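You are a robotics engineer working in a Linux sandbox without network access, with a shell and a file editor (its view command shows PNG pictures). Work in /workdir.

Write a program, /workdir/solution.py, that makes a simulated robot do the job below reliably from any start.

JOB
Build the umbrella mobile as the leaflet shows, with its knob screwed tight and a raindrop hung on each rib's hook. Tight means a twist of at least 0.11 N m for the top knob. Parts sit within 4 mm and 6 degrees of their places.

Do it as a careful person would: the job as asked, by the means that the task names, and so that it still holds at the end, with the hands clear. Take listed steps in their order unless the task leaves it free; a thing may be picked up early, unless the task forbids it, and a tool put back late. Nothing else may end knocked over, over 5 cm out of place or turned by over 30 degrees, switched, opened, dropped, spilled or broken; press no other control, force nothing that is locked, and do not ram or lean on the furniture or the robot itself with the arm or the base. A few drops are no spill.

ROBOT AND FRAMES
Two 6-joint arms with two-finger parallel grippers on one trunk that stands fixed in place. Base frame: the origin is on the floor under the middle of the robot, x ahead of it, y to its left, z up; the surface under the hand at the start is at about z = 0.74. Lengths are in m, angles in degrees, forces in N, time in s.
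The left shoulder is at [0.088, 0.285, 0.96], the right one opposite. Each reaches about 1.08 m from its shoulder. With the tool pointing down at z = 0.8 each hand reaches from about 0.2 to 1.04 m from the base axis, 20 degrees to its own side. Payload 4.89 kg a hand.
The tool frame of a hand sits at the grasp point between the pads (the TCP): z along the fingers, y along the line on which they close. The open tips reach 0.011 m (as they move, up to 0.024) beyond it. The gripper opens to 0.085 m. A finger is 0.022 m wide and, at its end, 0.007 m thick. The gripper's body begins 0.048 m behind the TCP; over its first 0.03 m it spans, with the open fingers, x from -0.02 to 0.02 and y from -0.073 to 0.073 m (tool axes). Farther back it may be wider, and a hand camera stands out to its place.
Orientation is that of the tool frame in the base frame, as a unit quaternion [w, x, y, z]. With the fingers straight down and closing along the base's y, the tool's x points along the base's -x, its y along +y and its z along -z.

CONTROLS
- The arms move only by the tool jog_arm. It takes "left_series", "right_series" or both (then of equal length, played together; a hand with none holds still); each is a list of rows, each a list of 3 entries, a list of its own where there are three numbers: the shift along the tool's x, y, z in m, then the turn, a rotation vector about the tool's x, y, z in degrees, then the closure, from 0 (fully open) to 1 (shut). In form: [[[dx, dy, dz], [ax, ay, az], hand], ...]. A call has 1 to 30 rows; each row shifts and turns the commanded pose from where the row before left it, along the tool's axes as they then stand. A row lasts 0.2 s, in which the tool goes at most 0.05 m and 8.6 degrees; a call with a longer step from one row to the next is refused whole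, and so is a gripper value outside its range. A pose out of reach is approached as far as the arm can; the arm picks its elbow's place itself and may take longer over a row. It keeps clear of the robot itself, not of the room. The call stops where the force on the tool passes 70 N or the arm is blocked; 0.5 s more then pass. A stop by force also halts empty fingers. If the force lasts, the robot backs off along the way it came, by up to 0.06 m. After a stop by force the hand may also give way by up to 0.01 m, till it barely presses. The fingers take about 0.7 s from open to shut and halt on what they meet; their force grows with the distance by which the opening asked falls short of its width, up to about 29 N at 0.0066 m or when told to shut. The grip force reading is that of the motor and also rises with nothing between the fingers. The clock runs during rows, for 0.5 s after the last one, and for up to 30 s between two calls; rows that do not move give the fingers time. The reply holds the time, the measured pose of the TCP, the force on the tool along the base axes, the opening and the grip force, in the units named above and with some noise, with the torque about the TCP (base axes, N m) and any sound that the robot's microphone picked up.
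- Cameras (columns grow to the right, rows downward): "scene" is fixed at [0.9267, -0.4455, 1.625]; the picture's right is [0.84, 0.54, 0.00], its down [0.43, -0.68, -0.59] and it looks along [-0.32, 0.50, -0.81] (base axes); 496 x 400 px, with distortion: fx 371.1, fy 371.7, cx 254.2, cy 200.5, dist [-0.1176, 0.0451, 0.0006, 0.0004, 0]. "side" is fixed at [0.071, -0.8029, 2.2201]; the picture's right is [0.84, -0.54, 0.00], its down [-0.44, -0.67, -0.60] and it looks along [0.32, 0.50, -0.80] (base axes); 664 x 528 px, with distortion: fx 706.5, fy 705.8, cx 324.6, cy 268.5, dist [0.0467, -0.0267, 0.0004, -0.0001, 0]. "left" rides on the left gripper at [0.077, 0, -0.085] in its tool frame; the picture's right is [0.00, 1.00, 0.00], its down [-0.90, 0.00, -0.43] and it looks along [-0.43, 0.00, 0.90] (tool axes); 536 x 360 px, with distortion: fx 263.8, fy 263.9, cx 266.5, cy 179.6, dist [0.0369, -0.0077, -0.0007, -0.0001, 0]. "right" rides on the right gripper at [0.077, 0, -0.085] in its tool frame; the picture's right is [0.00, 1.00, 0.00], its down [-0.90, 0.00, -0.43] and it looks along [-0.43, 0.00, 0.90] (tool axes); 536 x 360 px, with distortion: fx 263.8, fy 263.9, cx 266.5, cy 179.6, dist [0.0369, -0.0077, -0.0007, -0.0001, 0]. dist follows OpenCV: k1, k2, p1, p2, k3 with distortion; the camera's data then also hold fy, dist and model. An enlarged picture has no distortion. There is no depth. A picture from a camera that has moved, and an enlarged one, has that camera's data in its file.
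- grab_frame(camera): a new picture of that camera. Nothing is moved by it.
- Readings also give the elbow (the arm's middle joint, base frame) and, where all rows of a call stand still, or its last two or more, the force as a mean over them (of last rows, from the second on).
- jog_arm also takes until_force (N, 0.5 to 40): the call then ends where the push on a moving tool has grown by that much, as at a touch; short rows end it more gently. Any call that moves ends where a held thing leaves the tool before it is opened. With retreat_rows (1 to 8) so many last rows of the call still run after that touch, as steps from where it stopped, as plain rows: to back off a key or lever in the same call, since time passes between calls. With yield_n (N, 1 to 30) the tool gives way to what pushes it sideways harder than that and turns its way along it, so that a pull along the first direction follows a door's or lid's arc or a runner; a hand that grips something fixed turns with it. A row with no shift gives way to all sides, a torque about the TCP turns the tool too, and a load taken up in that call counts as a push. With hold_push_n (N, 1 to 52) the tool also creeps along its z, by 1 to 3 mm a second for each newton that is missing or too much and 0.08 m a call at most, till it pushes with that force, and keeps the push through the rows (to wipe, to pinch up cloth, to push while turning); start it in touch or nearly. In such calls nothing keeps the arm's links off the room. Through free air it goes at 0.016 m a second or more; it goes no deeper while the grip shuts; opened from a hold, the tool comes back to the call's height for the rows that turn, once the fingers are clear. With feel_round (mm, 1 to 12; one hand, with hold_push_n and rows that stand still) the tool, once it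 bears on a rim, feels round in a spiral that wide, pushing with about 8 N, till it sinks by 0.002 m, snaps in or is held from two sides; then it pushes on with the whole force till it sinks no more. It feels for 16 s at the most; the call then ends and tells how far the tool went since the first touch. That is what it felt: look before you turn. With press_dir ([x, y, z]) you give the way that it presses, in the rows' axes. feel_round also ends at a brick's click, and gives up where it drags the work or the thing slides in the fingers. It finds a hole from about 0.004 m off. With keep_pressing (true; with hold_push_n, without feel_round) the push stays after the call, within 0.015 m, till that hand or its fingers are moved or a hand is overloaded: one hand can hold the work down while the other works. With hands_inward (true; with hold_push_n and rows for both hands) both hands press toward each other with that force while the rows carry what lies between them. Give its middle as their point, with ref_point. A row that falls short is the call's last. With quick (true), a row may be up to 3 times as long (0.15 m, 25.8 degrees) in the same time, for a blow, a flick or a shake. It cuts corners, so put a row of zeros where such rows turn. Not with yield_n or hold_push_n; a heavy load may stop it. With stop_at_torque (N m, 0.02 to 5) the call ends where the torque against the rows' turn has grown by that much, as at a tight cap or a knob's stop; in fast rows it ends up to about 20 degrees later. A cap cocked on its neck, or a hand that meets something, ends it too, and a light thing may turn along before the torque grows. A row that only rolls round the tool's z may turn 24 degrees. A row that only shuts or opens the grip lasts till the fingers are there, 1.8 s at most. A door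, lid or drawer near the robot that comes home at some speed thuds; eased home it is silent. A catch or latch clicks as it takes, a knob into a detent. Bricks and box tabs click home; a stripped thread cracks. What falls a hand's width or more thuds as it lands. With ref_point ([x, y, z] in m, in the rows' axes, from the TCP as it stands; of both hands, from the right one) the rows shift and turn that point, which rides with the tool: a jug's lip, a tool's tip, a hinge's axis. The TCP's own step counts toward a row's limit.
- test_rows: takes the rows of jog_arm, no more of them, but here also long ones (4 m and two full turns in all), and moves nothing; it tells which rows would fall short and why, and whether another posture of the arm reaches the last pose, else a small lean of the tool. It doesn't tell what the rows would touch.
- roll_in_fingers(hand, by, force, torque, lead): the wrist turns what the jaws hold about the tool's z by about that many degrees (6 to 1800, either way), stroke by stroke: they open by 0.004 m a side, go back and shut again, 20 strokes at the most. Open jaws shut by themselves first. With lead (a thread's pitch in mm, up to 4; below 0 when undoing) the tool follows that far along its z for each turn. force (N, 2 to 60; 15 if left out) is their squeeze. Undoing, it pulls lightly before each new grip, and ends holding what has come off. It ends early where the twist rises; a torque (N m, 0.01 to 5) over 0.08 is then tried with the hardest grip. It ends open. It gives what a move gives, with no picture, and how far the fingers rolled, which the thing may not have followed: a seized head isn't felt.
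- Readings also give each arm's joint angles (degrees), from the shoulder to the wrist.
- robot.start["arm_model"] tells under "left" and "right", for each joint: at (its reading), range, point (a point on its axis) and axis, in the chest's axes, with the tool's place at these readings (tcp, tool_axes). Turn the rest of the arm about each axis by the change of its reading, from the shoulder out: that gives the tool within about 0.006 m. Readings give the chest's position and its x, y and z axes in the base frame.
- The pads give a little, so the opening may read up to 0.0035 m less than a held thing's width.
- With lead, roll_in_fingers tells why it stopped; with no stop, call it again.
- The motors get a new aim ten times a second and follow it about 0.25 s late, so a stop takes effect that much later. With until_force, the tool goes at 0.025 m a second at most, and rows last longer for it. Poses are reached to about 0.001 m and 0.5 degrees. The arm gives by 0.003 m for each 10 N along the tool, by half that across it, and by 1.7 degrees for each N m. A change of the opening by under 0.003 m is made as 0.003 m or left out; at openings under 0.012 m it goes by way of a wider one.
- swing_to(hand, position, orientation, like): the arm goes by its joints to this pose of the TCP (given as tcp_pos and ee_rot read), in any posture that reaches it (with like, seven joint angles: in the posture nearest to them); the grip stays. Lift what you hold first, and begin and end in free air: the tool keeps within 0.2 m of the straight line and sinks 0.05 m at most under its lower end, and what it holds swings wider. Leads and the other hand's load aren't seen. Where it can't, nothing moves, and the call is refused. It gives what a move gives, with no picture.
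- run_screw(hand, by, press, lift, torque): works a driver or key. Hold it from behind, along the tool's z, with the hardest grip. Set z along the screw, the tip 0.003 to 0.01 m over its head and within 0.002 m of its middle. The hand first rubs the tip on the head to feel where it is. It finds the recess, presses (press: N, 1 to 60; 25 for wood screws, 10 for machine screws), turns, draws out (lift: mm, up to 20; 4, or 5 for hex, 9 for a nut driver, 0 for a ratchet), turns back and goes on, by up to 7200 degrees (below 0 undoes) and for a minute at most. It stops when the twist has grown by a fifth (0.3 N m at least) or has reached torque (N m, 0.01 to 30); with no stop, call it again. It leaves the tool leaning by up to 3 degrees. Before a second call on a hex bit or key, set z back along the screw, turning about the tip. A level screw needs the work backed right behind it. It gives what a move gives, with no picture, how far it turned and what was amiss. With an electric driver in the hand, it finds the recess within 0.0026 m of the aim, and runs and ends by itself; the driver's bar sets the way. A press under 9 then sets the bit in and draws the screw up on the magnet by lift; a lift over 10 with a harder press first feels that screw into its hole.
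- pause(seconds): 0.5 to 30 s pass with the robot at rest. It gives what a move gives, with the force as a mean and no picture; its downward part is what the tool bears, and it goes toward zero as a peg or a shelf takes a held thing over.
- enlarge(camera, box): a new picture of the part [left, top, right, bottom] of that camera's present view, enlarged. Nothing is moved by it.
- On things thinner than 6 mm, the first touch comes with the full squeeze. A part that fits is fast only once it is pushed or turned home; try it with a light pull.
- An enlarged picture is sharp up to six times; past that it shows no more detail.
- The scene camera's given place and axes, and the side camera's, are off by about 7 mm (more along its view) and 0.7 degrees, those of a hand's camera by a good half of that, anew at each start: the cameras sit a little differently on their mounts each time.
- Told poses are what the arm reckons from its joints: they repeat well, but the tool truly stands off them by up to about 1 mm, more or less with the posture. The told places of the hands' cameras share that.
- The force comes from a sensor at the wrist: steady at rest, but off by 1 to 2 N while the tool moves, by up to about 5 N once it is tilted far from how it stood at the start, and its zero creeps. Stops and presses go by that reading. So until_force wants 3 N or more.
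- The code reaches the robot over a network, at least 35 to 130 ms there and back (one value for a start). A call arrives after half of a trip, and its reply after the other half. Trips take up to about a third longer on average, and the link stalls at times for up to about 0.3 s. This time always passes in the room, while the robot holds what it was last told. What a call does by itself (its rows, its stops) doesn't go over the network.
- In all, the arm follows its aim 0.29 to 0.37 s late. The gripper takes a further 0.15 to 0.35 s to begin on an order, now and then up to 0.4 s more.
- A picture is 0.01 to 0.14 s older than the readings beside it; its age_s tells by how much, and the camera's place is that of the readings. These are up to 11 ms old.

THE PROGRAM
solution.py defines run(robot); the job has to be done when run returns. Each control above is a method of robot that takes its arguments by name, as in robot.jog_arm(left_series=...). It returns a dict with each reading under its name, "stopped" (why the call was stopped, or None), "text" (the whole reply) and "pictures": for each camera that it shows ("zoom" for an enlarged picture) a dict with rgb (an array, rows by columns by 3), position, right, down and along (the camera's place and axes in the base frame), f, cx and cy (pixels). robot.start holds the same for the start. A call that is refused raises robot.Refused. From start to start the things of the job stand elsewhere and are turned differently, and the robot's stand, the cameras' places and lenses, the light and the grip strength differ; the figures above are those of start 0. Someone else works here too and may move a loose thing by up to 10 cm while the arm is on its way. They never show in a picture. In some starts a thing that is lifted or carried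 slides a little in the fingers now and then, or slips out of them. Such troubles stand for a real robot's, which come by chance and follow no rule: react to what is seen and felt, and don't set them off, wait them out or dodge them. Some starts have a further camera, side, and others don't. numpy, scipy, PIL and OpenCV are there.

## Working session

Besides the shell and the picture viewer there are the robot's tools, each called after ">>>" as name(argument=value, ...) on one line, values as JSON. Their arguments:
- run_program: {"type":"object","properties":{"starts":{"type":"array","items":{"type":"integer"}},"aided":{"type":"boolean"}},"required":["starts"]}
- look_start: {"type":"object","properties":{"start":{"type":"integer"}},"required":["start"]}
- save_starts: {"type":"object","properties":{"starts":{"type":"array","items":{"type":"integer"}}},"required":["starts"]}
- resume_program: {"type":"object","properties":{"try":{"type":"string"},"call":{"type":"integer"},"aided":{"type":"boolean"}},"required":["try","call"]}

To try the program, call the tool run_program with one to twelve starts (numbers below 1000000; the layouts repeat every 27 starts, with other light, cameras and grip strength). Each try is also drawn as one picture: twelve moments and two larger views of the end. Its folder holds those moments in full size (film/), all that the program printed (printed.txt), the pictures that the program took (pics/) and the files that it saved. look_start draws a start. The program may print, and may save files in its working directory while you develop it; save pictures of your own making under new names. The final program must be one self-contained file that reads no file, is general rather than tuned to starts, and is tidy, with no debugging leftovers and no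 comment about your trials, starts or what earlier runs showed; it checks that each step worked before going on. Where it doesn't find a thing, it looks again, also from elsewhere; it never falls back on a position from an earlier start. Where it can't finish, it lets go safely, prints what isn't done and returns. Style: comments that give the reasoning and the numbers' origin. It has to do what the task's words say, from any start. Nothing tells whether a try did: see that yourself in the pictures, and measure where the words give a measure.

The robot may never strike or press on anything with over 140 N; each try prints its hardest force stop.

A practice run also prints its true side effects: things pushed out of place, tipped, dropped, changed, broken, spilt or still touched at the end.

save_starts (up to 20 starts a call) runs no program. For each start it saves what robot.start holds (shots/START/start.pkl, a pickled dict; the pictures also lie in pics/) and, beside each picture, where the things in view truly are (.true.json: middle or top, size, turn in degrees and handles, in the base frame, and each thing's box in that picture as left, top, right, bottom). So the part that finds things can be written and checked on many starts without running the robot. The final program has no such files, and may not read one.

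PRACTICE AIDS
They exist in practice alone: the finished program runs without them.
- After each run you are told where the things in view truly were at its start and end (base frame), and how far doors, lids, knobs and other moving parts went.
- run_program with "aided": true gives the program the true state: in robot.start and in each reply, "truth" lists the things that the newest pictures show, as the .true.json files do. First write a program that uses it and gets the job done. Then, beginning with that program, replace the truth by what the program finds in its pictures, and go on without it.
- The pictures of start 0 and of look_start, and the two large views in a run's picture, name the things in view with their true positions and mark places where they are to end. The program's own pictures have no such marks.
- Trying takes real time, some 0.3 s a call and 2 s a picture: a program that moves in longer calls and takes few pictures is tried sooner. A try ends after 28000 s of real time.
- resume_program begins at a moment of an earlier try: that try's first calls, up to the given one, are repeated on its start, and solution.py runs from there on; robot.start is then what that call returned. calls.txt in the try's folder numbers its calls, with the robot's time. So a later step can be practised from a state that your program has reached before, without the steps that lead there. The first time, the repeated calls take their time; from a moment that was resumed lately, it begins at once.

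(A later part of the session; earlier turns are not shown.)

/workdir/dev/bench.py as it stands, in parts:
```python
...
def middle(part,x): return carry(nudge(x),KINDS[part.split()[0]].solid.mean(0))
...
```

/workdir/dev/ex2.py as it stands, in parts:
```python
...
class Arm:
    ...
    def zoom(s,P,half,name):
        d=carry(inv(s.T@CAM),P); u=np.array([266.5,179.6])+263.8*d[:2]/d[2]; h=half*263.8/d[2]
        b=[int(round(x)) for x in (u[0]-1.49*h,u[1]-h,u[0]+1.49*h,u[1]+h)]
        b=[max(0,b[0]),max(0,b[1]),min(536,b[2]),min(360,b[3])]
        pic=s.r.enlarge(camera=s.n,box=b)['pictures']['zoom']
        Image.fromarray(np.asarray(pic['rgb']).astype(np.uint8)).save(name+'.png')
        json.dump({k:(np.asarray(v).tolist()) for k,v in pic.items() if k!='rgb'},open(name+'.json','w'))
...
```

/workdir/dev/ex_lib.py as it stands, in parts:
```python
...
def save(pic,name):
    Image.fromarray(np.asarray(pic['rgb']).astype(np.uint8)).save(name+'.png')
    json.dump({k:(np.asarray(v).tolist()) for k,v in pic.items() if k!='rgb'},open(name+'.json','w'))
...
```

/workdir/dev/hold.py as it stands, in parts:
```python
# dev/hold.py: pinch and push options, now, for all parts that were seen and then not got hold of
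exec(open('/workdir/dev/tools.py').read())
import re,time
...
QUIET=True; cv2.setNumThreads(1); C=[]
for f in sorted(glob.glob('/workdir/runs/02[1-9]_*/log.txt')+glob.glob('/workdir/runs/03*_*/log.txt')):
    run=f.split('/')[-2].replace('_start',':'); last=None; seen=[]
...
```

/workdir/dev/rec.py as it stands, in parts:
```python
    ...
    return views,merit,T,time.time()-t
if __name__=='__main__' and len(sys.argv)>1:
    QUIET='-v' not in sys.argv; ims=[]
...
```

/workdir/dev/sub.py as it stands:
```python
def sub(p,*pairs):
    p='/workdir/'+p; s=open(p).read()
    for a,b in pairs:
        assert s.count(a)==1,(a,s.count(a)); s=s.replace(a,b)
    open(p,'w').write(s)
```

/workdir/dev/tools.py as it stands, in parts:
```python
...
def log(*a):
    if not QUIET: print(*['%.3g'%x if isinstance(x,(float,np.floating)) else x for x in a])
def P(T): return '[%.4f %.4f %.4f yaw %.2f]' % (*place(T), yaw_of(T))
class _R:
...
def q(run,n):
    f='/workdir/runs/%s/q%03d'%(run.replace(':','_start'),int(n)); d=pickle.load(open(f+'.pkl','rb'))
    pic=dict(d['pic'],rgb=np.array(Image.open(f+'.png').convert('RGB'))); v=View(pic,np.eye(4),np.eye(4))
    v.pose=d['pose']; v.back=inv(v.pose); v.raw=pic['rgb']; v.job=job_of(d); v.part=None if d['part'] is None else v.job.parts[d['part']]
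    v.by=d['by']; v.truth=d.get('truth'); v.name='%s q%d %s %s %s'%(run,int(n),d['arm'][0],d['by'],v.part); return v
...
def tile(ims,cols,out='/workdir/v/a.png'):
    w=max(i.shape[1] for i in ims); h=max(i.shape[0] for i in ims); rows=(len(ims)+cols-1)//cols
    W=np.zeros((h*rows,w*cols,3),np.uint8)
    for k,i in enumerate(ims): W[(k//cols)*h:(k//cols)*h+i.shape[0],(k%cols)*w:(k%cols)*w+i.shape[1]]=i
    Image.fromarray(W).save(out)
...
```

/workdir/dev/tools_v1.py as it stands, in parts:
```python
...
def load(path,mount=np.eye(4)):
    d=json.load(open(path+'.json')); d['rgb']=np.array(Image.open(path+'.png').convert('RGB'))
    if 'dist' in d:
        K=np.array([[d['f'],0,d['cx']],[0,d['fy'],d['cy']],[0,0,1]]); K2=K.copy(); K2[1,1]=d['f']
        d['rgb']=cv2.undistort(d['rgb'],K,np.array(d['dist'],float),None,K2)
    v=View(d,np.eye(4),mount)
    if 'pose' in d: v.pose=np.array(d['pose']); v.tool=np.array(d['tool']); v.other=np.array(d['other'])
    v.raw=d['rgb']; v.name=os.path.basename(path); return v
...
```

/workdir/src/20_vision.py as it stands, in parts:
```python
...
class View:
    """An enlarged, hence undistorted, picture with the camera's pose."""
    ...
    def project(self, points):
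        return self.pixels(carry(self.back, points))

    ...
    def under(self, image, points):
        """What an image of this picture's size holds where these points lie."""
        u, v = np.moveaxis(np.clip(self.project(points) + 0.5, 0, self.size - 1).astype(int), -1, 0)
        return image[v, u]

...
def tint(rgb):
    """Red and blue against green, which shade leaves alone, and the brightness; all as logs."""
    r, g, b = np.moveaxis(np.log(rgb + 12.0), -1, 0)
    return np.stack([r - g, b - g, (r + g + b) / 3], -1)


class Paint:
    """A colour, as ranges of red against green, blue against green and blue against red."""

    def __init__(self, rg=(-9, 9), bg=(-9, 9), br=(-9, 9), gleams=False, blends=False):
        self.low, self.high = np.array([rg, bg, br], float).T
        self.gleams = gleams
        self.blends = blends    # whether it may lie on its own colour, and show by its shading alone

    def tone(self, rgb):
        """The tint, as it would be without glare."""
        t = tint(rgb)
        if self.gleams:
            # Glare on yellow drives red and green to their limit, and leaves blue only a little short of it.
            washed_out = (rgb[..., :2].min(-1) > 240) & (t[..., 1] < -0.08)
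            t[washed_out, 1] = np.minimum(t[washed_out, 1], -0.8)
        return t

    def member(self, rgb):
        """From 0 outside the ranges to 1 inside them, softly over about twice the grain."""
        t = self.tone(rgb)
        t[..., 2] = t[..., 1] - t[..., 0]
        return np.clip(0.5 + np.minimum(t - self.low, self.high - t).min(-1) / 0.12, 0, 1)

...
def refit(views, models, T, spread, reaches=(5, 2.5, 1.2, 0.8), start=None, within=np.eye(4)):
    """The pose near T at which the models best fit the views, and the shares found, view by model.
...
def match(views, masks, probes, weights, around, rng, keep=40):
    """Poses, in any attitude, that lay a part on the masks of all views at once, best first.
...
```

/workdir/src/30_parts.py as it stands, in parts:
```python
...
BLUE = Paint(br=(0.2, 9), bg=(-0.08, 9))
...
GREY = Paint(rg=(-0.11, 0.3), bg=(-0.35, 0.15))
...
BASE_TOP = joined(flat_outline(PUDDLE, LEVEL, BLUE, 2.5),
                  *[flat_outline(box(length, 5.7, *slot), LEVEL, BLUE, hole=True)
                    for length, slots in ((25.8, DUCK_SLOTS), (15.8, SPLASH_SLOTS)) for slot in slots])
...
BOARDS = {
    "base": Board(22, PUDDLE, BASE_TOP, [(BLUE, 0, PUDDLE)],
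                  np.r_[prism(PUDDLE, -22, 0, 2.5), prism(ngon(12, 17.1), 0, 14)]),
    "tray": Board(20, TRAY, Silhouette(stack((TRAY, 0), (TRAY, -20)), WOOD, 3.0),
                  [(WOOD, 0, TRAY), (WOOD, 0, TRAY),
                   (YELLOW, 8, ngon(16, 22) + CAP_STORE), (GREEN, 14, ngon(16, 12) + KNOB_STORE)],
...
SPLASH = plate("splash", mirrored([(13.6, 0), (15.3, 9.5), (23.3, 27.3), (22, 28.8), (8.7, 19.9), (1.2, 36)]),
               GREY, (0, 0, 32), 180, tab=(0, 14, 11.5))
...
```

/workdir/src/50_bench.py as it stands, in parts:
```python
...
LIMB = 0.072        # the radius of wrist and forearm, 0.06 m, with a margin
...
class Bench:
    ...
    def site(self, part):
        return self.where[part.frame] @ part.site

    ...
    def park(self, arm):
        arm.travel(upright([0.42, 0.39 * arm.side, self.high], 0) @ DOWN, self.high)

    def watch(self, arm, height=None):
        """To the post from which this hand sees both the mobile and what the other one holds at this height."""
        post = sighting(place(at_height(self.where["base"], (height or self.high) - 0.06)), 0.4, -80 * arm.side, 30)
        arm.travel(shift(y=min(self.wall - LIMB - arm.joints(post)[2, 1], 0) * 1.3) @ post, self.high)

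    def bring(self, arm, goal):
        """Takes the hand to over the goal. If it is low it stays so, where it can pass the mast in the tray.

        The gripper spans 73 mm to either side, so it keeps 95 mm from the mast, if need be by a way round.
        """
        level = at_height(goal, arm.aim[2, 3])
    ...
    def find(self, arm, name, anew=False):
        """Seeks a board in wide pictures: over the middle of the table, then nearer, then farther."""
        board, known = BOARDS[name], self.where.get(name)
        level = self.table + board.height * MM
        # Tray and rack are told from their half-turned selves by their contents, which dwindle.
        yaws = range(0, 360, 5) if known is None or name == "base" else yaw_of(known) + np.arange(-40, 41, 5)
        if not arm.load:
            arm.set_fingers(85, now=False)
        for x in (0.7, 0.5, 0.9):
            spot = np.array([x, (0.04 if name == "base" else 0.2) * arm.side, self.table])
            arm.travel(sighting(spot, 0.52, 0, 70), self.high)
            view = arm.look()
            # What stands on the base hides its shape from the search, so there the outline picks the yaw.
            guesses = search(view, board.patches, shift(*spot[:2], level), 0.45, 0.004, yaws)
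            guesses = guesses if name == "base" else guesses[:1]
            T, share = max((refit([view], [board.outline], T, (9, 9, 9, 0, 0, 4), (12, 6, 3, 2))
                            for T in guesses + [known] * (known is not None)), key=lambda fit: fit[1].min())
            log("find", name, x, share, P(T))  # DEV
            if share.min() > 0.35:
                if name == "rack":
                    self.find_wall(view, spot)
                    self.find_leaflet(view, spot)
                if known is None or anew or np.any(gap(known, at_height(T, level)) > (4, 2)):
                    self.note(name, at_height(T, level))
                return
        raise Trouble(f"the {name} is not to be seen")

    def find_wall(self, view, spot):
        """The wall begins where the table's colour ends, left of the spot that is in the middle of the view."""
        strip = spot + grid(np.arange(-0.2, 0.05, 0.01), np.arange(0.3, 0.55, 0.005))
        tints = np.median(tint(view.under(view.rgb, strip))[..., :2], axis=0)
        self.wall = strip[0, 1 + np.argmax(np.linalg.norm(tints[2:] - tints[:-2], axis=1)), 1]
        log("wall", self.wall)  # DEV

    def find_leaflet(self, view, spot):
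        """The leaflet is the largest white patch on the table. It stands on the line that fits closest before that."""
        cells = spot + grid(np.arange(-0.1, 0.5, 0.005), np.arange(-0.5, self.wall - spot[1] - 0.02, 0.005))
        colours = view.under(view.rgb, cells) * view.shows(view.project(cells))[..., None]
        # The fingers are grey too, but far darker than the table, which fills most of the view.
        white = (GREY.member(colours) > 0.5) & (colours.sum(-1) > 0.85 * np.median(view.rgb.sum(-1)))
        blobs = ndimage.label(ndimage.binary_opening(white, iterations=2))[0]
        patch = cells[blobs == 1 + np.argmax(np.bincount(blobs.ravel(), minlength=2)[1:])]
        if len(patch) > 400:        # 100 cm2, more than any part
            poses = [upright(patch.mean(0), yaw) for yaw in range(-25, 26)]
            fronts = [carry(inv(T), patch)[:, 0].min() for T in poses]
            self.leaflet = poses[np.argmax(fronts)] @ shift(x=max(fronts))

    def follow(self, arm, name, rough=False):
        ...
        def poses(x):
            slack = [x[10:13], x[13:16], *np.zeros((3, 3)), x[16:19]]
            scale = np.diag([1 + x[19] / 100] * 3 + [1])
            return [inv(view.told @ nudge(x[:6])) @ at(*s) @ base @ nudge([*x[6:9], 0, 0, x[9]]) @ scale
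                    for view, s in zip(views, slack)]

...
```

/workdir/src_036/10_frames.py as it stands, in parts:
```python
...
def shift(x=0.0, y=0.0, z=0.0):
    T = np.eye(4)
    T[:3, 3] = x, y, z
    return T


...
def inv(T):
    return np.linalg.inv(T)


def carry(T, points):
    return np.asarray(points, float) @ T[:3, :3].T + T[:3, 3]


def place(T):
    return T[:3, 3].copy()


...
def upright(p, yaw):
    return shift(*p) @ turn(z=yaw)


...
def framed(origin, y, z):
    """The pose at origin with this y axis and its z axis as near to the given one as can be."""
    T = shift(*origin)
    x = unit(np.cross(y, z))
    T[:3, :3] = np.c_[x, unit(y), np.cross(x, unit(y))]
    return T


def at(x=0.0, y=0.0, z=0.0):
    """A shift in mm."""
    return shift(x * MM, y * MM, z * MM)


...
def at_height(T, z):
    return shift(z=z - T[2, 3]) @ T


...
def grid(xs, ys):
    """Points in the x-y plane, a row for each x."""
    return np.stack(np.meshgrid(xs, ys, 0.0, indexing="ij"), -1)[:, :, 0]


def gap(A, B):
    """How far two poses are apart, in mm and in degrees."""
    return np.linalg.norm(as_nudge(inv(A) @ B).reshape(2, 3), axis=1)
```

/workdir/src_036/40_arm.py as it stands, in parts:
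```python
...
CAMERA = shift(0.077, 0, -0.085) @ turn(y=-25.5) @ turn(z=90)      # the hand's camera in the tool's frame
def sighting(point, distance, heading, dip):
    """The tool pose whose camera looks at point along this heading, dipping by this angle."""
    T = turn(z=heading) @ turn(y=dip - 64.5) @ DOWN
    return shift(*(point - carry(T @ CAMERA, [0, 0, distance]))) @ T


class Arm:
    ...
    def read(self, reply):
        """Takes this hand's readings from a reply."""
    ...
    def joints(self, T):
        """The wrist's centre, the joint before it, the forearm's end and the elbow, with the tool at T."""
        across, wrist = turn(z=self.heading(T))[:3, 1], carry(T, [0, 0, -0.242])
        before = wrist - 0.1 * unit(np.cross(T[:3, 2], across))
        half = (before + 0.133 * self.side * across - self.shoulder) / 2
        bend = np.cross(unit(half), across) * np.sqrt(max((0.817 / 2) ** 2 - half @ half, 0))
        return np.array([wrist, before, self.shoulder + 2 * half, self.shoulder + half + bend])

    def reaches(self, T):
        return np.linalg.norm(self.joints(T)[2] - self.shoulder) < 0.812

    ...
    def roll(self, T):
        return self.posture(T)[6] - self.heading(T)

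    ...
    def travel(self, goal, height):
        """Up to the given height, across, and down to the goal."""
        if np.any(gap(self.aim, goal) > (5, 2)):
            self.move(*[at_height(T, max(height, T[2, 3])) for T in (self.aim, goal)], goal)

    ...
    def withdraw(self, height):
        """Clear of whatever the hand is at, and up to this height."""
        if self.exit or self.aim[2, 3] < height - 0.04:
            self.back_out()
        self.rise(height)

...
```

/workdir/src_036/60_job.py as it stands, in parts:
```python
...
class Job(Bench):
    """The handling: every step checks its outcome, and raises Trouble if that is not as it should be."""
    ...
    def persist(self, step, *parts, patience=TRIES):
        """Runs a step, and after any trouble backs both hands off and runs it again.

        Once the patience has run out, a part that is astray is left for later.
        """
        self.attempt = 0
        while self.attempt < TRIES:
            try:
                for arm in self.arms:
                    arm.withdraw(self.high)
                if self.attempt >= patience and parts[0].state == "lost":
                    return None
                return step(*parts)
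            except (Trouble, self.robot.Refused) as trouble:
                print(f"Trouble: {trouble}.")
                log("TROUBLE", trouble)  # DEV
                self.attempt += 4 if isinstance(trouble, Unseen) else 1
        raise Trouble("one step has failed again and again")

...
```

View /workdir/v/a.png

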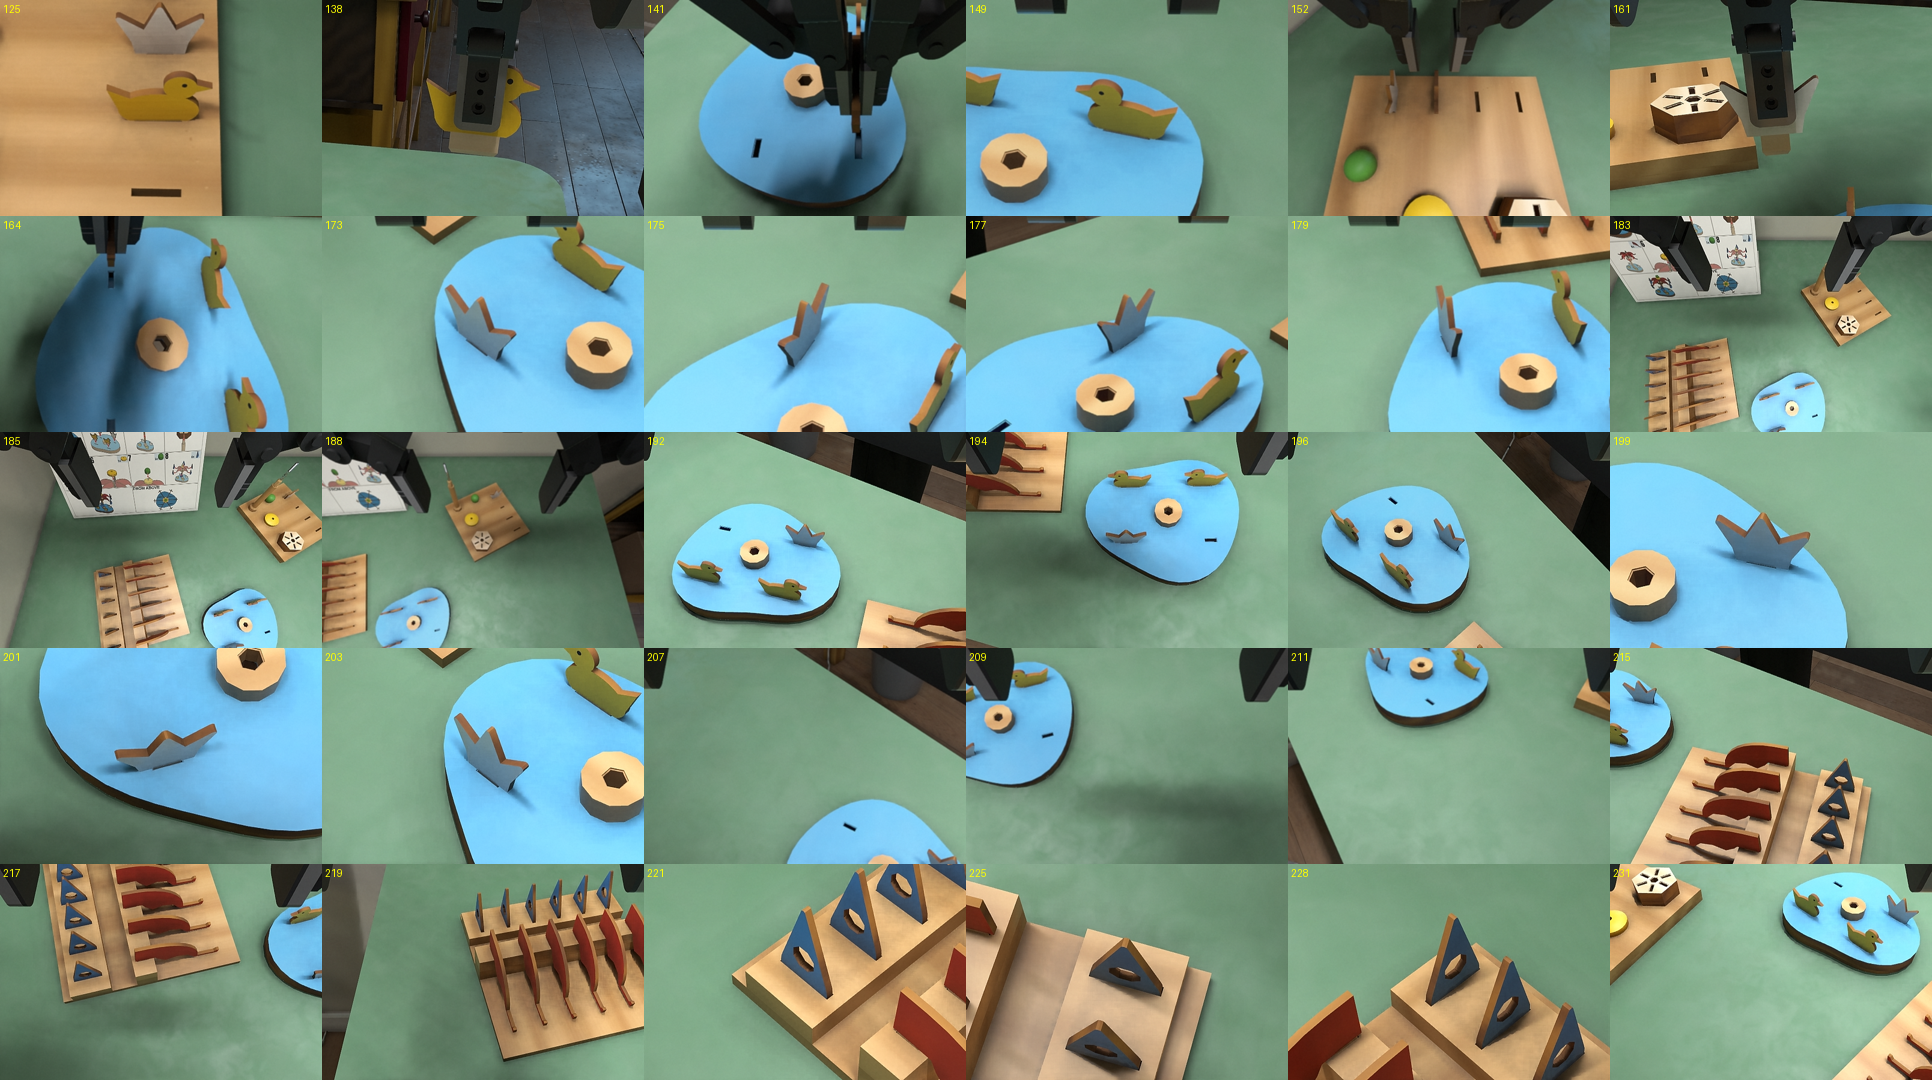

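```bash
cd /workdir; cat > dev/spl.py <<'E'
# splash-on-base cases: recorded confirm views + start 24
exec(open('/workdir/dev/tools.py').read())
import re
QUIET=True
def raw(run,n):
    f='/workdir/runs/%s/pics/%03d_zoom'%(run,n); d=json.load(open(f+'.json')); d['rgb']=np.array(Image.open(f+'.png').convert('RGB'))
    v=View(d,np.eye(4),np.eye(4)); v.raw=d['rgb']; v.name='%s %d'%(run,n); return v
def cases():
    out=[]
    for f in sorted(glob.glob('/workdir/runs/02[5-9]_*/log.txt')+glob.glob('/workdir/runs/03*_*/log.txt')):
        run=f.split('/')[-2].replace('_start',':')
        for l in open(f):
            m=re.match(r'c\d+ p(\d+) t\d+ confirm (splash \d) \w+ \[.*?\] \[\[(.*?)\]\]',l)
            if m:
                try: v=q(run,int(m.group(1)))
                except Exception: continue
                part=[p for p in v.job.parts if str(p)==m.group(2)][0]; out.append((v,v.job.site(part),float(m.group(3))))
    base=upright([0.456,-0.009,0.762],106)
    for n in (173,175,177,179,192,194,196,199,201,203):
        v=raw('037_start24',n); T,s=refit([v],[BASE_TOP],base,(9,9,9,0.5,0.5,2),(16,12,8,4,2,1)); out.append((v,T@at(-52,34) ,-1))
    return out
def check(v,site):
    model=SPLASH.models[0]; middle=carry(site,model.points).mean(0)
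    F=framed(middle,np.cross(middle-place(v.pose),(0,0,1)),middle-place(v.pose))
    new,share=refit([v],[model],F,(3,3,0,0,0,3),within=inv(F)@site); return share.min(),gap(F,new),new@inv(F)@site
if __name__=='__main__':
    C=cases(); pickle.dump([(v.name,v.raw,v.pose,v.f,v.centre,T,s) for v,T,s in C],open('/tmp/spl.pkl','wb'))
    R=[]
    for v,T,s in C:
        t=np.median(tint(v.under(v.rgb,carry(T,SPLASH.probes[0]))),0)
        b=v.rgb[BLUE.member(v.rgb)>0.5]; b=np.median(tint(b),0)
        R.append((t[0],v.name,t,b,s,check(v,T)[0]))
    R.sort(key=lambda r:r[0]); print(len(R))
    for r in R[:28]+R[-4:]: print(r[1][:22],r[2],r[3],r[4],'%.2f'%r[5])
    print('base rg max',sorted(r[3][0].round(2) for r in R)[-10:]); print('shares',np.percentile([r[5] for r in R],[0,5,10,25,50]))
E
OMP_NUM_THREADS=1 python3 dev/spl.py; python3 - <<'E'
exec(open('/workdir/dev/tools.py').read())
E
```

```text
171
029:166 q178 r shows s [-0.55  0.26  4.82] [-0.57  0.21  5.12] 0.4 0.40
034:217 q205 l shows s [-0.51  0.27  4.65] [-0.44  0.16  5.19] 0.29 0.29
037_start24 201 [-0.5   0.17  5.31] [-0.47  0.21  5.23] -1 0.00
037_start24 203 [-0.49  0.11  5.34] [-0.5   0.17  5.3 ] -1 0.00
037_start24 173 [-0.49  0.17  5.3 ] [-0.49  0.19  5.26] -1 0.00
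033:194 q115 l shows s [-0.49  0.26  4.58] [-0.45  0.17  5.19] 0.28 0.28
037_start24 194 [-0.49  0.19  5.3 ] [-0.49  0.2   5.24] -1 0.00
034:225 q448 r shows s [-0.48  0.26  4.79] [-0.6   0.23  5.05] 0.25 0.25
037_start24 177 [-0.47  0.16  5.32] [-0.48  0.18  5.27] -1 0.00
037_start24 199 [-0.47  0.15  5.33] [-0.45  0.16  5.31] -1 0.00
037_start24 192 [-0.47  0.1   5.36] [-0.45  0.12  5.35] -1 0.00
037_start24 179 [-0.47  0.13  5.34] [-0.5   0.18  5.29] -1 0.00
037_start24 196 [-0.46  0.15  5.32] [-0.45  0.17  5.29] -1 0.00
029:167 q215 l shows s [-0.46  0.22  4.58] [-0.47  0.16  5.12] 0.39 0.39
033:194 q114 l shows s [-0.45  0.25  4.56] [-0.46  0.18  5.12] 0.37 0.37
033:193 q115 r shows s [-0.42  0.23  4.93] [-0.49  0.16  5.16] 0.47 0.47
037_start24 175 [-0.42  0.11  5.37] [-0.44  0.16  5.32] -1 0.00
033:191 q116 l shows s [-0.37  0.18  4.71] [-0.45  0.13  5.19] 0.35 0.35
034:225 q447 l shows s [-0.19  0.08  4.87] [-0.5  0.2  5.1] 0.24 0.24
033:198 q130 l shows s [-0.19  0.06  4.97] [-0.49  0.17  5.18] 0.32 0.32
034:224 q35 l shows sp [-0.19  0.08  5.  ] [-0.61  0.25  5.08] 0.38 0.38
028:170 q675 l shows s [-0.17  0.07  5.14] [-0.41  0.11  5.32] 0.43 0.42
034:224 q30 l shows sp [-0.17  0.07  5.02] [-0.6   0.24  5.06] 0.17 0.17
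033:197 q115 l shows s [-0.17  0.08  4.97] [-0.47  0.19  5.11] 0.48 0.48
033:196 q115 l shows s [-0.17  0.04  5.  ] [-0.47  0.17  5.19] 0.39 0.39
028:168 q230 l shows s [-0.16  0.09  5.19] [-0.43  0.13  5.3 ] 0.39 0.38
034:225 q53 l shows sp [-0.16  0.05  4.93] [-0.55  0.21  5.16] 0.47 0.47
034:225 q49 l shows sp [-0.15  0.06  4.93] [-0.53  0.2   5.02] 0.52 0.52
034:218 q158 l shows s [ 0.02 -0.09  5.01] [-0.44  0.15  5.01] 0.86 0.86
034:228 q48 l shows sp [ 0.03 -0.07  5.38] [-0.46  0.13  5.24] 0.89 0.89
026:143 q34 l shows sp [ 0.04 -0.1   5.45] [-0.44  0.13  5.19] 0.94 0.94
034:218 q44 l shows sp [ 0.05 -0.07  5.03] [-0.45  0.14  5.05] 0.86 0.86
base rg max [np.float32(-0.43), np.float32(-0.43), np.float32(-0.43), np.float32(-0.43), np.float32(-0.43), np.float32(-0.43), np.float32(-0.43), np.float32(-0.43), np.float32(-0.41), np.float32(-0.41)]
shares [0.   0.   0.29 0.5  0.74]
```

```bash
cd /workdir; sed -i 's/T@at(-52,34) ,-1/T@at(52,34),-1/' dev/spl.py; OMP_NUM_THREADS=1 python3 dev/spl.py | grep "037_\|shares"; grep -n "GREY" src/*.py; python3 - <<'E'
exec(open('/workdir/dev/tools.py').read())
# table tints over all starts
R=[]
for f in sorted(glob.glob('/workdir/runs/03*/pics')):
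    F=sorted(glob.glob(f+'/*zoom.png'))
    if len(F)<3: continue
    for g in F[:2]:
        rgb=np.array(Image.open(g).convert('RGB')).astype(float); R.append(np.median(tint(rgb).reshape(-1,3),0))
R=np.array(R); print(len(R)); print(np.percentile(R,[0,5,50,95,100],axis=0)); print(np.percentile(R[:,1]-R[:,0],[0,5,50,95,100]))
E
```

```text
037_start24 196 [-0.29  0.15  4.77] [-0.45  0.17  5.29] -1 0.19
037_start24 177 [-0.27  0.15  4.76] [-0.48  0.18  5.27] -1 0.16
037_start24 199 [-0.26  0.14  4.78] [-0.45  0.16  5.31] -1 0.32
037_start24 192 [-0.25  0.14  4.83] [-0.45  0.12  5.35] -1 0.42
037_start24 203 [-0.25  0.11  4.91] [-0.5   0.17  5.3 ] -1 0.36
037_start24 175 [-0.24  0.13  4.82] [-0.44  0.16  5.32] -1 0.30
037_start24 179 [-0.21  0.07  4.95] [-0.5   0.18  5.29] -1 0.16
037_start24 173 [-0.2   0.08  4.93] [-0.49  0.19  5.26] -1 0.29
037_start24 201 [-0.19  0.09  4.85] [-0.47  0.21  5.23] -1 0.19
037_start24 194 [-0.17  0.07  4.71] [-0.49  0.2   5.24] -1 0.14
shares [0.14 0.27 0.32 0.5  0.74]
src/30_parts.py:64:GREY = Paint(rg=(-0.11, 0.3), bg=(-0.35, 0.15))
src/30_parts.py:174:               GREY, (0, 0, 32), 180, tab=(0, 14, 11.5))
src/30_parts.py:190:MAST = body("mast", [Silhouette(lathe(*SHAFT), MAST_WOOD, 1.5), Silhouette(lathe(*ROD), GREY, 2.0),
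src/50_bench.py:156:        white = (GREY.member(colours) > 0.5) & (colours.sum(-1) > 0.85 * np.median(view.rgb.sum(-1)))
84
[[-0.39 -0.37  4.55]
 [-0.24 -0.3   4.66]
 [-0.18 -0.23  4.82]
 [-0.07 -0.19  5.02]
 [ 0.28  0.14  5.1 ]]
[-0.65 -0.26 -0.06  0.04  0.54]
```

```bash
cd /workdir; cat > /tmp/e4.py <<'E'
exec(open('/workdir/dev/sub.py').read())
sub('src/20_vision.py',
("gleams=False, blends=False):","gleams=False, mirrors=False, blends=False):"),
("        self.gleams = gleams\n","        self.gleams, self.mirrors = gleams, mirrors\n"),
('''"""The tint, as it would be without glare."""''','''"""The tint, as it would be without glare or reflected light."""'''),
("""            t[washed_out, 1] = np.minimum(t[washed_out, 1], -0.8)
""","""            t[washed_out, 1] = np.minimum(t[washed_out, 1], -0.8)
        if self.mirrors:
            # White that stands on the blue base takes on up to half of its tint, but is dimmer than it.
            bluish = np.clip(t[..., 1] / 0.1, 0, 1) * (rgb[..., 2] < 225)
            t[..., :2] += bluish[..., None] * (0.22, -0.08)
"""))
sub('src/30_parts.py',
("GREY = Paint(rg=(-0.11, 0.3), bg=(-0.35, 0.15))\n","GREY = Paint(rg=(-0.11, 0.3), bg=(-0.35, 0.15))\nWHITE = Paint(rg=(-0.11, 0.3), bg=(-0.35, 0.15), mirrors=True)\n"),
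("               GREY, (0, 0, 32), 180","               WHITE, (0, 0, 32), 180"))
E
python3 /tmp/e4.py; sed -i 's/R.sort(key=lambda r:r\[0\])/R.sort(key=lambda r:r[5]-max(r[4],0))/; s/R\[:28\]+R\[-4:\]/R[:12]+R[-24:]/' dev/spl.py;  OMP_NUM_THREADS=1 python3 dev/spl.py
```

```text
171
034:218 q40 l shows sp [ 0.01 -0.11  4.95] [-0.44  0.15  5.06] 0.91 0.85
034:228 q48 l shows sp [ 0.03 -0.07  5.38] [-0.46  0.13  5.24] 0.89 0.83
034:227 q298 r shows s [-0.05  0.02  5.17] [-0.51  0.19  5.11] 0.45 0.40
033:192 q47 l shows sp [-0.03 -0.02  5.03] [-0.48  0.19  5.09] 0.88 0.83
033:195 q115 l shows s [-0.03  0.    5.56] [-0.45  0.13  5.27] 0.91 0.87
034:222 q34 l shows sp [-0.1   0.05  5.12] [-0.5   0.2   5.18] 0.92 0.88
033:195 q30 l shows sp [-0.03  0.    5.56] [-0.49  0.13  5.27] 0.94 0.91
034:218 q158 l shows s [ 0.02 -0.09  5.01] [-0.44  0.15  5.01] 0.86 0.83
033:202 q115 r shows s [-0.04 -0.    4.97] [-0.47  0.17  5.06] 0.54 0.52
033:192 q132 l shows s [-0.08 -0.    4.98] [-0.44  0.19  5.17] 0.8 0.78
033:192 q131 l shows s [-0.07 -0.03  4.95] [-0.45  0.19  5.12] 0.89 0.88
025:135 q142 r shows s [-0.01 -0.06  5.17] [-0.5   0.14  4.99] 0.88 0.87
030:171 q305 l shows s [-0.15  0.05  4.89] [-0.46  0.17  5.1 ] 0.57 0.86
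033:196 q116 l shows s [-0.13  0.02  4.74] [-0.49  0.18  5.01] 0.39 0.70
033:196 q115 l shows s [-0.17  0.04  5.  ] [-0.47  0.17  5.19] 0.39 0.71
033:197 q116 l shows s [-0.12  0.05  4.85] [-0.5   0.2   5.05] 0.43 0.76
033:197 q115 l shows s [-0.17  0.08  4.97] [-0.47  0.19  5.11] 0.48 0.83
034:225 q53 l shows sp [-0.16  0.05  4.93] [-0.55  0.21  5.16] 0.47 0.85
034:222 q158 l shows s [-0.14  0.08  5.15] [-0.44  0.16  5.27] 0.52 0.92
028:170 q676 l shows s [-0.15  0.05  4.9 ] [-0.46  0.17  5.18] 0.25 0.66
033:198 q130 l shows s [-0.19  0.06  4.97] [-0.49  0.17  5.18] 0.32 0.75
028:168 q230 l shows s [-0.16  0.09  5.19] [-0.43  0.13  5.3 ] 0.39 0.87
028:170 q675 l shows s [-0.17  0.07  5.14] [-0.41  0.11  5.32] 0.43 0.93
034:225 q447 l shows s [-0.19  0.08  4.87] [-0.5  0.2  5.1] 0.24 0.74
034:224 q35 l shows sp [-0.19  0.08  5.  ] [-0.61  0.25  5.08] 0.38 0.89
037_start24 175 [-0.24  0.13  4.82] [-0.44  0.16  5.32] -1 0.67
034:224 q30 l shows sp [-0.17  0.07  5.02] [-0.6   0.24  5.06] 0.17 0.84
037_start24 179 [-0.21  0.07  4.95] [-0.5   0.18  5.29] -1 0.70
037_start24 203 [-0.25  0.11  4.91] [-0.5   0.17  5.3 ] -1 0.70
037_start24 173 [-0.2   0.08  4.93] [-0.49  0.19  5.26] -1 0.73
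037_start24 199 [-0.26  0.14  4.78] [-0.45  0.16  5.31] -1 0.75
037_start24 177 [-0.27  0.15  4.76] [-0.48  0.18  5.27] -1 0.76
037_start24 192 [-0.25  0.14  4.83] [-0.45  0.12  5.35] -1 0.84
037_start24 196 [-0.29  0.15  4.77] [-0.45  0.17  5.29] -1 0.85
037_start24 201 [-0.19  0.09  4.85] [-0.47  0.21  5.23] -1 0.89
037_start24 194 [-0.17  0.07  4.71] [-0.49  0.2   5.24] -1 0.92
base rg max [np.float32(-0.43), np.float32(-0.43), np.float32(-0.43), np.float32(-0.43), np.float32(-0.43), np.float32(-0.43), np.float32(-0.43), np.float32(-0.43), np.float32(-0.41), np.float32(-0.41)]
shares [0.37 0.45 0.51 0.74 0.85]
```

```bash
cd /workdir; cat > /tmp/p.py <<'E'
exec(open('/workdir/dev/tools.py').read())
job=Job(_R()); arm=job.left
for bx,by in ((0.45,-0.01),(0.45,0.06),(0.5,0.07),(0.55,0.07),(0.62,0.061),(0.68,0.0),(0.68,0.04),(0.66,-0.06)):
  for h in (0.15,0.335):
    s=''
    for hd in range(-40,-141,-10):
        T=sighting(np.array([bx,by,0.74+h-0.06]),0.4,hd,30); J=arm.joints(T)
        x=carry(T,[(0,0,-0.242),place(CAMERA)])[:,0].min()
        s+=' %4d:%.2f%s'%(hd,J[:,1].max(),('r' if not arm.reaches(T) else 'x' if x<0.24 else 'o' if abs(arm.roll(T))>165 else ' '))
    print(bx,by,h,s)
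E
python3 /tmp/p.py
```

```text
0.45 -0.01 0.15   -40:0.54x  -50:0.45x  -60:0.43   -70:0.45   -80:0.46   -90:0.47  -100:0.47  -110:0.46  -120:0.44  -130:0.42  -140:0.40 
0.45 -0.01 0.335   -40:0.54x  -50:0.44x  -60:0.43   -70:0.45   -80:0.46   -90:0.47  -100:0.47  -110:0.46  -120:0.44  -130:0.42  -140:0.40 
0.45 0.06 0.15   -40:0.42x  -50:0.42x  -60:0.45   -70:0.48   -80:0.50   -90:0.52  -100:0.52  -110:0.52  -120:0.50  -130:0.47  -140:0.43 
0.45 0.06 0.335   -40:0.42x  -50:0.42x  -60:0.45   -70:0.48   -80:0.50   -90:0.52  -100:0.52  -110:0.52  -120:0.50  -130:0.47  -140:0.43 
0.5 0.07 0.15   -40:0.43x  -50:0.44   -60:0.47   -70:0.50   -80:0.52   -90:0.53  -100:0.54  -110:0.53  -120:0.51  -130:0.48  -140:0.44 
0.5 0.07 0.335   -40:0.43x  -50:0.44   -60:0.47   -70:0.50   -80:0.52   -90:0.53  -100:0.54  -110:0.53  -120:0.51  -130:0.48  -140:0.44 
0.55 0.07 0.15   -40:0.43   -50:0.46   -60:0.48   -70:0.51   -80:0.53   -90:0.54  -100:0.54  -110:0.53  -120:0.51  -130:0.48  -140:0.44 
0.55 0.07 0.335   -40:0.43   -50:0.46   -60:0.48   -70:0.51   -80:0.53   -90:0.54  -100:0.54  -110:0.53  -120:0.51  -130:0.48  -140:0.44r
0.62 0.061 0.15   -40:0.43   -50:0.46   -60:0.49   -70:0.51   -80:0.53   -90:0.54  -100:0.54  -110:0.52  -120:0.50  -130:0.47  -140:0.43 
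0.62 0.061 0.335   -40:0.43   -50:0.46   -60:0.49   -70:0.51   -80:0.53   -90:0.54  -100:0.54  -110:0.52  -120:0.50  -130:0.47r -140:0.43r
0.68 0.0 0.15   -40:0.43   -50:0.42   -60:0.45   -70:0.47   -80:0.48   -90:0.49  -100:0.49  -110:0.47  -120:0.45  -130:0.42r -140:0.40r
0.68 0.0 0.335   -40:0.44   -50:0.42   -60:0.45   -70:0.47   -80:0.48   -90:0.49  -100:0.49  -110:0.47  -120:0.45r -130:0.42r -140:0.40r
0.68 0.04 0.15   -40:0.42   -50:0.45   -60:0.48   -70:0.50   -80:0.51   -90:0.52  -100:0.52  -110:0.51  -120:0.49  -130:0.45r -140:0.42r
0.68 0.04 0.335   -40:0.42   -50:0.45   -60:0.48   -70:0.50   -80:0.51   -90:0.52  -100:0.52  -110:0.51  -120:0.49r -130:0.45r -140:0.42r
0.66 -0.06 0.15   -40:0.44   -50:0.43   -60:0.42   -70:0.42   -80:0.44   -90:0.44  -100:0.44  -110:0.42  -120:0.41  -130:0.39  -140:0.37r
0.66 -0.06 0.335   -40:0.46   -50:0.44   -60:0.42   -70:0.42   -80:0.44   -90:0.44  -100:0.44  -110:0.42  -120:0.41r -130:0.39r -140:0.37r
```

```bash
cd /workdir; cat > /tmp/w.py <<'E'
exec(open('/workdir/dev/spl.py').read().split("if __name__")[0])
ims=[]
for s in range(14,26):
    run='037_start%d'%s; n=int(sorted(glob.glob('/workdir/runs/%s/pics/*zoom.png'%run))[0].split('/')[-1][:3]); v=raw(run,n)
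    job=Job(_R()); spot=np.array([0.7,0.2,0.74]); job.find_wall(v,spot); job.find_leaflet(v,spot); print(s,job.wall.round(3),P(job.leaflet))
    im=v.raw.copy()
    for u in v.project(np.array([(x,job.wall,0.74) for x in np.arange(0.4,0.9,0.02)])): cv2.circle(im,(int(u[0]),int(u[1])),2,(255,0,255),-1)
    ims.append(cv2.resize(im[::-1,::-1],None,fx=0.7,fy=0.7))
tile(ims,4)
E
python3 /tmp/w.py
```

```text
14 0.59 [0.9317 0.2826 0.7400 yaw -3.00]
15 0.595 [0.8200 0.1690 0.7400 yaw 0.00]
16 0.63 [0.8471 0.1133 0.7400 yaw 25.00]
17 0.51 [0.8400 0.2139 0.7400 yaw 0.00]
18 0.64 [1.0250 0.2707 0.7400 yaw 0.00]
19 0.59 [0.8100 0.1969 0.7400 yaw 0.00]
20 0.6 [1.0056 0.2645 0.7400 yaw 3.00]
21 0.59 [0.8828 0.2507 0.7400 yaw -2.00]
22 0.59 [0.8732 0.1759 0.7400 yaw -2.00]
23 0.595 [0.8147 0.2258 0.7400 yaw 3.00]
24 0.6 [0.7984 0.1998 0.7400 yaw 4.00]
25 0.595 [1.0161 0.2656 0.7400 yaw -3.00]
```

View /workdir/v/a.png

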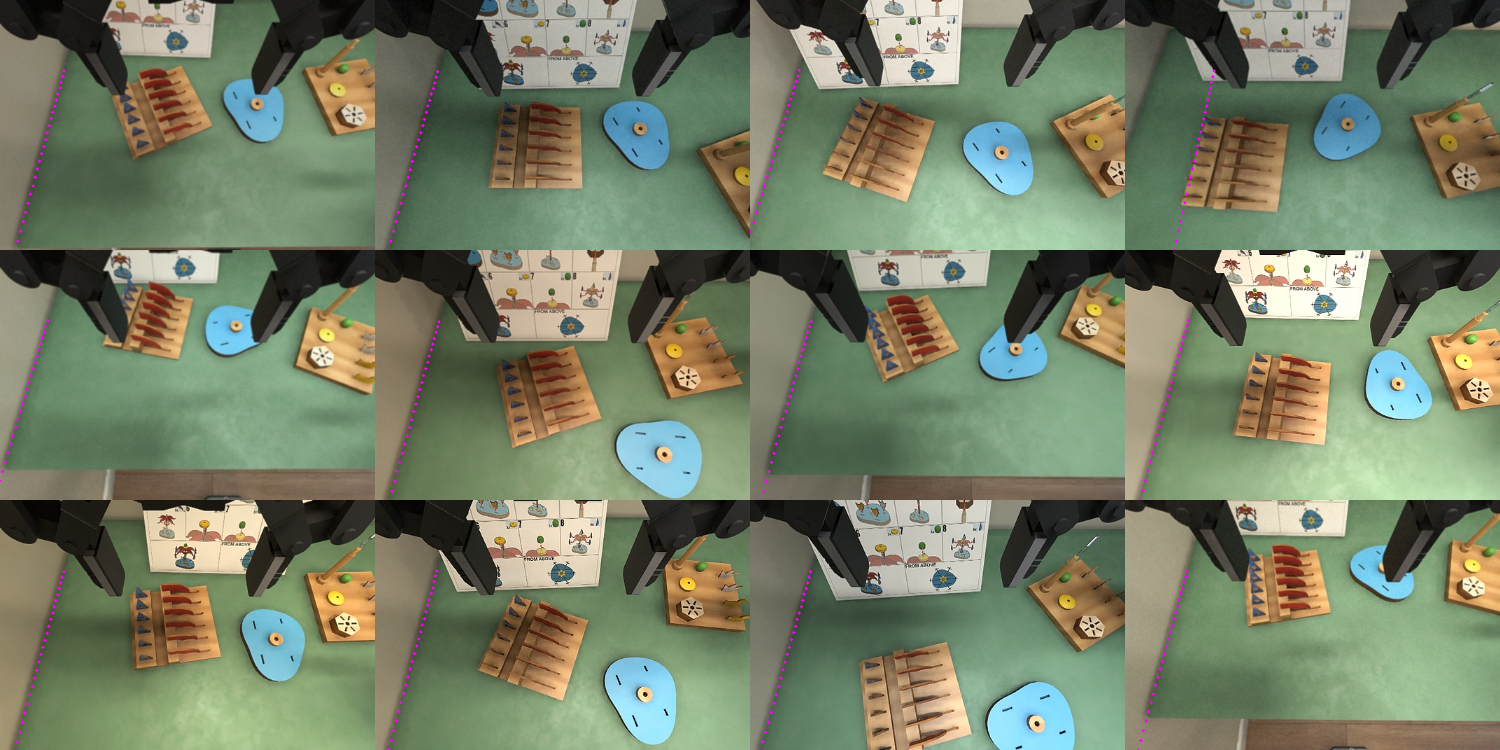

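```bash
cd /workdir; cat > /tmp/e5.py <<'E'
exec(open('/workdir/dev/sub.py').read())
sub('src/50_bench.py',
('''        """To the post from which this hand sees both the mobile and what the other one holds at this height."""
        post = sighting(place(at_height(self.where["base"], (height or self.high) - 0.06)), 0.4, -80 * arm.side, 30)
        arm.travel(shift(y=min(self.wall - LIMB - arm.joints(post)[2, 1], 0) * 1.3) @ post, self.high)
''','''        """To the post from which this hand sees both the mobile and what the other one holds at this height.

        Its fingers are then 0.22 m from the mast, and the other hand keeps within 0.17 m. So where the
        wall is in the forearm's way, the post goes round toward the robot rather than nearer to the mast.
        """
        point = place(at_height(self.where["base"], (height or self.high) - 0.06))
        posts = [sighting(point, 0.4, -heading * arm.side, 30) for heading in (80, 70, 60, 50)]
        arm.travel(min(posts, key=lambda T: max(arm.joints(T)[:, 1].max(), self.wall - LIMB)), self.high)
'''),
("                    self.find_wall(view, spot)\n","                    self.find_wall(view, spot, carry(T, board.solid)[:, 1].max())\n"),
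('''    def find_wall(self, view, spot):
        """The wall begins where the table's colour ends, left of the spot that is in the middle of the view."""
        strip = spot + grid(np.arange(-0.2, 0.05, 0.01), np.arange(0.3, 0.55, 0.005))
''','''    def find_wall(self, view, spot, rack_end):
        """The wall begins where the table's colour ends: left of the rack, and of the spot in the view's middle."""
        strip = spot + grid(np.arange(-0.2, 0.05, 0.01), np.arange(max(rack_end + 0.02 - spot[1], 0.3), 0.6, 0.005))
'''),
('''"""The leaflet is the largest white patch on the table. It stands on the line that fits closest before that."""''',
 '''"""The leaflet is the largest white patch on the table. It stands on that patch's longest front edge."""'''),
('''            fronts = [carry(inv(T), patch)[:, 0].min() for T in poses]
            self.leaflet = poses[np.argmax(fronts)] @ shift(x=max(fronts))
''','''            poses = [T @ shift(x=carry(inv(T), patch)[:, 0].min()) for T in poses]
            self.leaflet = max(poses, key=lambda T: np.exp(-carry(inv(T), patch)[:, 0] / 0.01).sum())
'''))
sub('src/60_job.py',
('''                for arm in self.arms:
                    arm.withdraw(self.high)
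                if self.attempt >= patience''','''                # One hand may be in the other's way, so they take turns at going first, and at length part widely.
                for arm in self.arms[::(-1) ** self.attempt]:
                    arm.withdraw(self.high)
                    if self.attempt > 2:
                        self.park(arm)
                if self.attempt >= patience'''))
E
python3 /tmp/e5.py; sed -i 's/job.find_wall(v,spot)/job.find_wall(v,spot,0.515 if s in (16,17) else 0.45)/' /tmp/w.py; python3 /tmp/w.py; cat > /tmp/w2.py <<'E'
exec(open('/workdir/dev/tools.py').read())
QUIET=True
for f in sorted(glob.glob('/workdir/runs/03[34]_*/log.txt')):
    run=f.split('/')[-2].replace('_start',':'); v=q(run,1); old=q(run,3).job; job=v.job; spot=np.array([0.7,0.2,0.74])
    job.find_wall(v,spot,carry(old.where['rack'],BOARDS['rack'].solid)[:,1].max()); job.find_leaflet(v,spot); print(run,'%.3f %.3f'%(old.wall,job.wall),P(old.leaflet),P(job.leaflet))
E
python3 /tmp/w2.py
```

```text
14 0.59 [0.9316 0.2803 0.7400 yaw -2.00]
15 0.595 [0.8200 0.1690 0.7400 yaw 0.00]
16 0.63 [0.8272 0.1931 0.7400 yaw 3.00]
17 0.69 [0.8400 0.2211 0.7400 yaw 0.00]
18 0.64 [1.0250 0.2707 0.7400 yaw 0.00]
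19 0.59 [0.8100 0.1969 0.7400 yaw 0.00]
20 0.6 [1.0056 0.2645 0.7400 yaw 3.00]
21 0.59 [0.8828 0.2507 0.7400 yaw -2.00]
22 0.59 [0.8732 0.1759 0.7400 yaw -2.00]
23 0.595 [0.8144 0.2295 0.7400 yaw 2.00]
24 0.6 [0.7984 0.1998 0.7400 yaw 4.00]
25 0.595 [1.0161 0.2656 0.7400 yaw -3.00]
033:191 0.595 0.595 [0.9092 0.2018 0.7400 yaw 11.00] [0.9092 0.2018 0.7400 yaw 11.00]
033:192 0.590 0.590 [0.7847 0.2348 0.7400 yaw -11.00] [0.7847 0.2348 0.7400 yaw -11.00]
033:193 0.605 0.605 [0.8325 0.2065 0.7400 yaw -7.00] [0.8325 0.2065 0.7400 yaw -7.00]
033:194 0.595 0.595 [0.7959 0.1835 0.7400 yaw 2.00] [0.7950 0.1913 0.7400 yaw 0.00]
033:195 0.645 0.645 [1.0050 0.2721 0.7400 yaw 0.00] [1.0050 0.2721 0.7400 yaw 0.00]
033:196 0.595 0.595 [0.9057 0.1751 0.7400 yaw -7.00] [0.9057 0.1751 0.7400 yaw -7.00]
033:197 0.640 0.641 [0.9707 0.2527 0.7400 yaw -2.00] [0.9707 0.2527 0.7400 yaw -2.00]
033:198 0.590 0.590 [0.8090 0.1760 0.7400 yaw 4.00] [0.8090 0.1760 0.7400 yaw 4.00]
033:199 0.640 0.640 [0.9740 0.2718 0.7400 yaw -3.00] [0.9740 0.2718 0.7400 yaw -3.00]
033:200 0.590 0.590 [0.8336 0.2340 0.7400 yaw -4.00] [0.8332 0.2307 0.7400 yaw -3.00]
033:201 0.590 0.590 [0.9900 0.2120 0.7400 yaw 0.00] [0.9900 0.2120 0.7400 yaw 0.00]
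033:202 0.605 0.605 [1.0400 0.1984 0.7400 yaw 0.00] [1.0400 0.1984 0.7400 yaw 0.00]
034:216 0.605 0.605 [0.8900 0.2048 0.7400 yaw 0.00] [0.8900 0.2048 0.7400 yaw 0.00]
034:217 0.600 0.600 [0.8889 0.2321 0.7400 yaw 8.00] [0.8889 0.2321 0.7400 yaw 8.00]
034:218 0.595 0.595 [0.9016 0.1943 0.7400 yaw 10.00] [0.9016 0.1943 0.7400 yaw 10.00]
034:219 0.600 0.600 [0.7871 0.2585 0.7400 yaw -11.00] [0.7871 0.2585 0.7400 yaw -11.00]
034:220 0.585 0.585 [0.8104 0.2067 0.7400 yaw -7.00] [0.8104 0.2067 0.7400 yaw -7.00]
034:222 0.640 0.640 [0.9853 0.2603 0.7400 yaw 1.00] [0.9853 0.2603 0.7400 yaw 1.00]
034:224 0.645 0.646 [0.9717 0.2568 0.7400 yaw -3.00] [0.9717 0.2568 0.7400 yaw -3.00]
034:225 0.595 0.595 [0.8180 0.1867 0.7400 yaw 4.00] [0.8180 0.1867 0.7400 yaw 4.00]
034:226 0.645 0.645 [0.9750 0.2910 0.7400 yaw 0.00] [0.9750 0.2910 0.7400 yaw 0.00]
034:227 0.585 0.585 [0.8205 0.1692 0.7400 yaw -3.00] [0.8205 0.1692 0.7400 yaw -3.00]
034:228 0.600 0.600 [0.9856 0.2282 0.7400 yaw -2.00] [0.9850 0.2247 0.7400 yaw 0.00]
034:229 0.600 0.600 [1.0441 0.1926 0.7400 yaw 2.00] [1.0441 0.1926 0.7400 yaw 2.00]
```

```bash
cd /workdir; grep -n "roll_in" runs/037_start14/calls.txt; python3 - <<'E'
from PIL import Image, ImageDraw
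import glob
F=sorted(glob.glob('/workdir/runs/037_start14/pics/*zoom.png')); print(len(F))
F=F[66:102]
W=Image.new('RGB',(6*322,6*216))
for i,f in enumerate(F):
    m=Image.open(f).convert('RGB').rotate(180).resize((322,216)); ImageDraw.Draw(m).text((3,3),f.split('/')[-1][:3],fill=(255,255,0)); W.paste(m,((i%6)*322,(i//6)*216))
W.save('/workdir/v/b.png')
E
```

```text
369:369 686.5 s roll_in_fingers
441:441 929.5 s roll_in_fingers
442:442 995.2 s roll_in_fingers
443:443 1032.6 s roll_in_fingers
141
```

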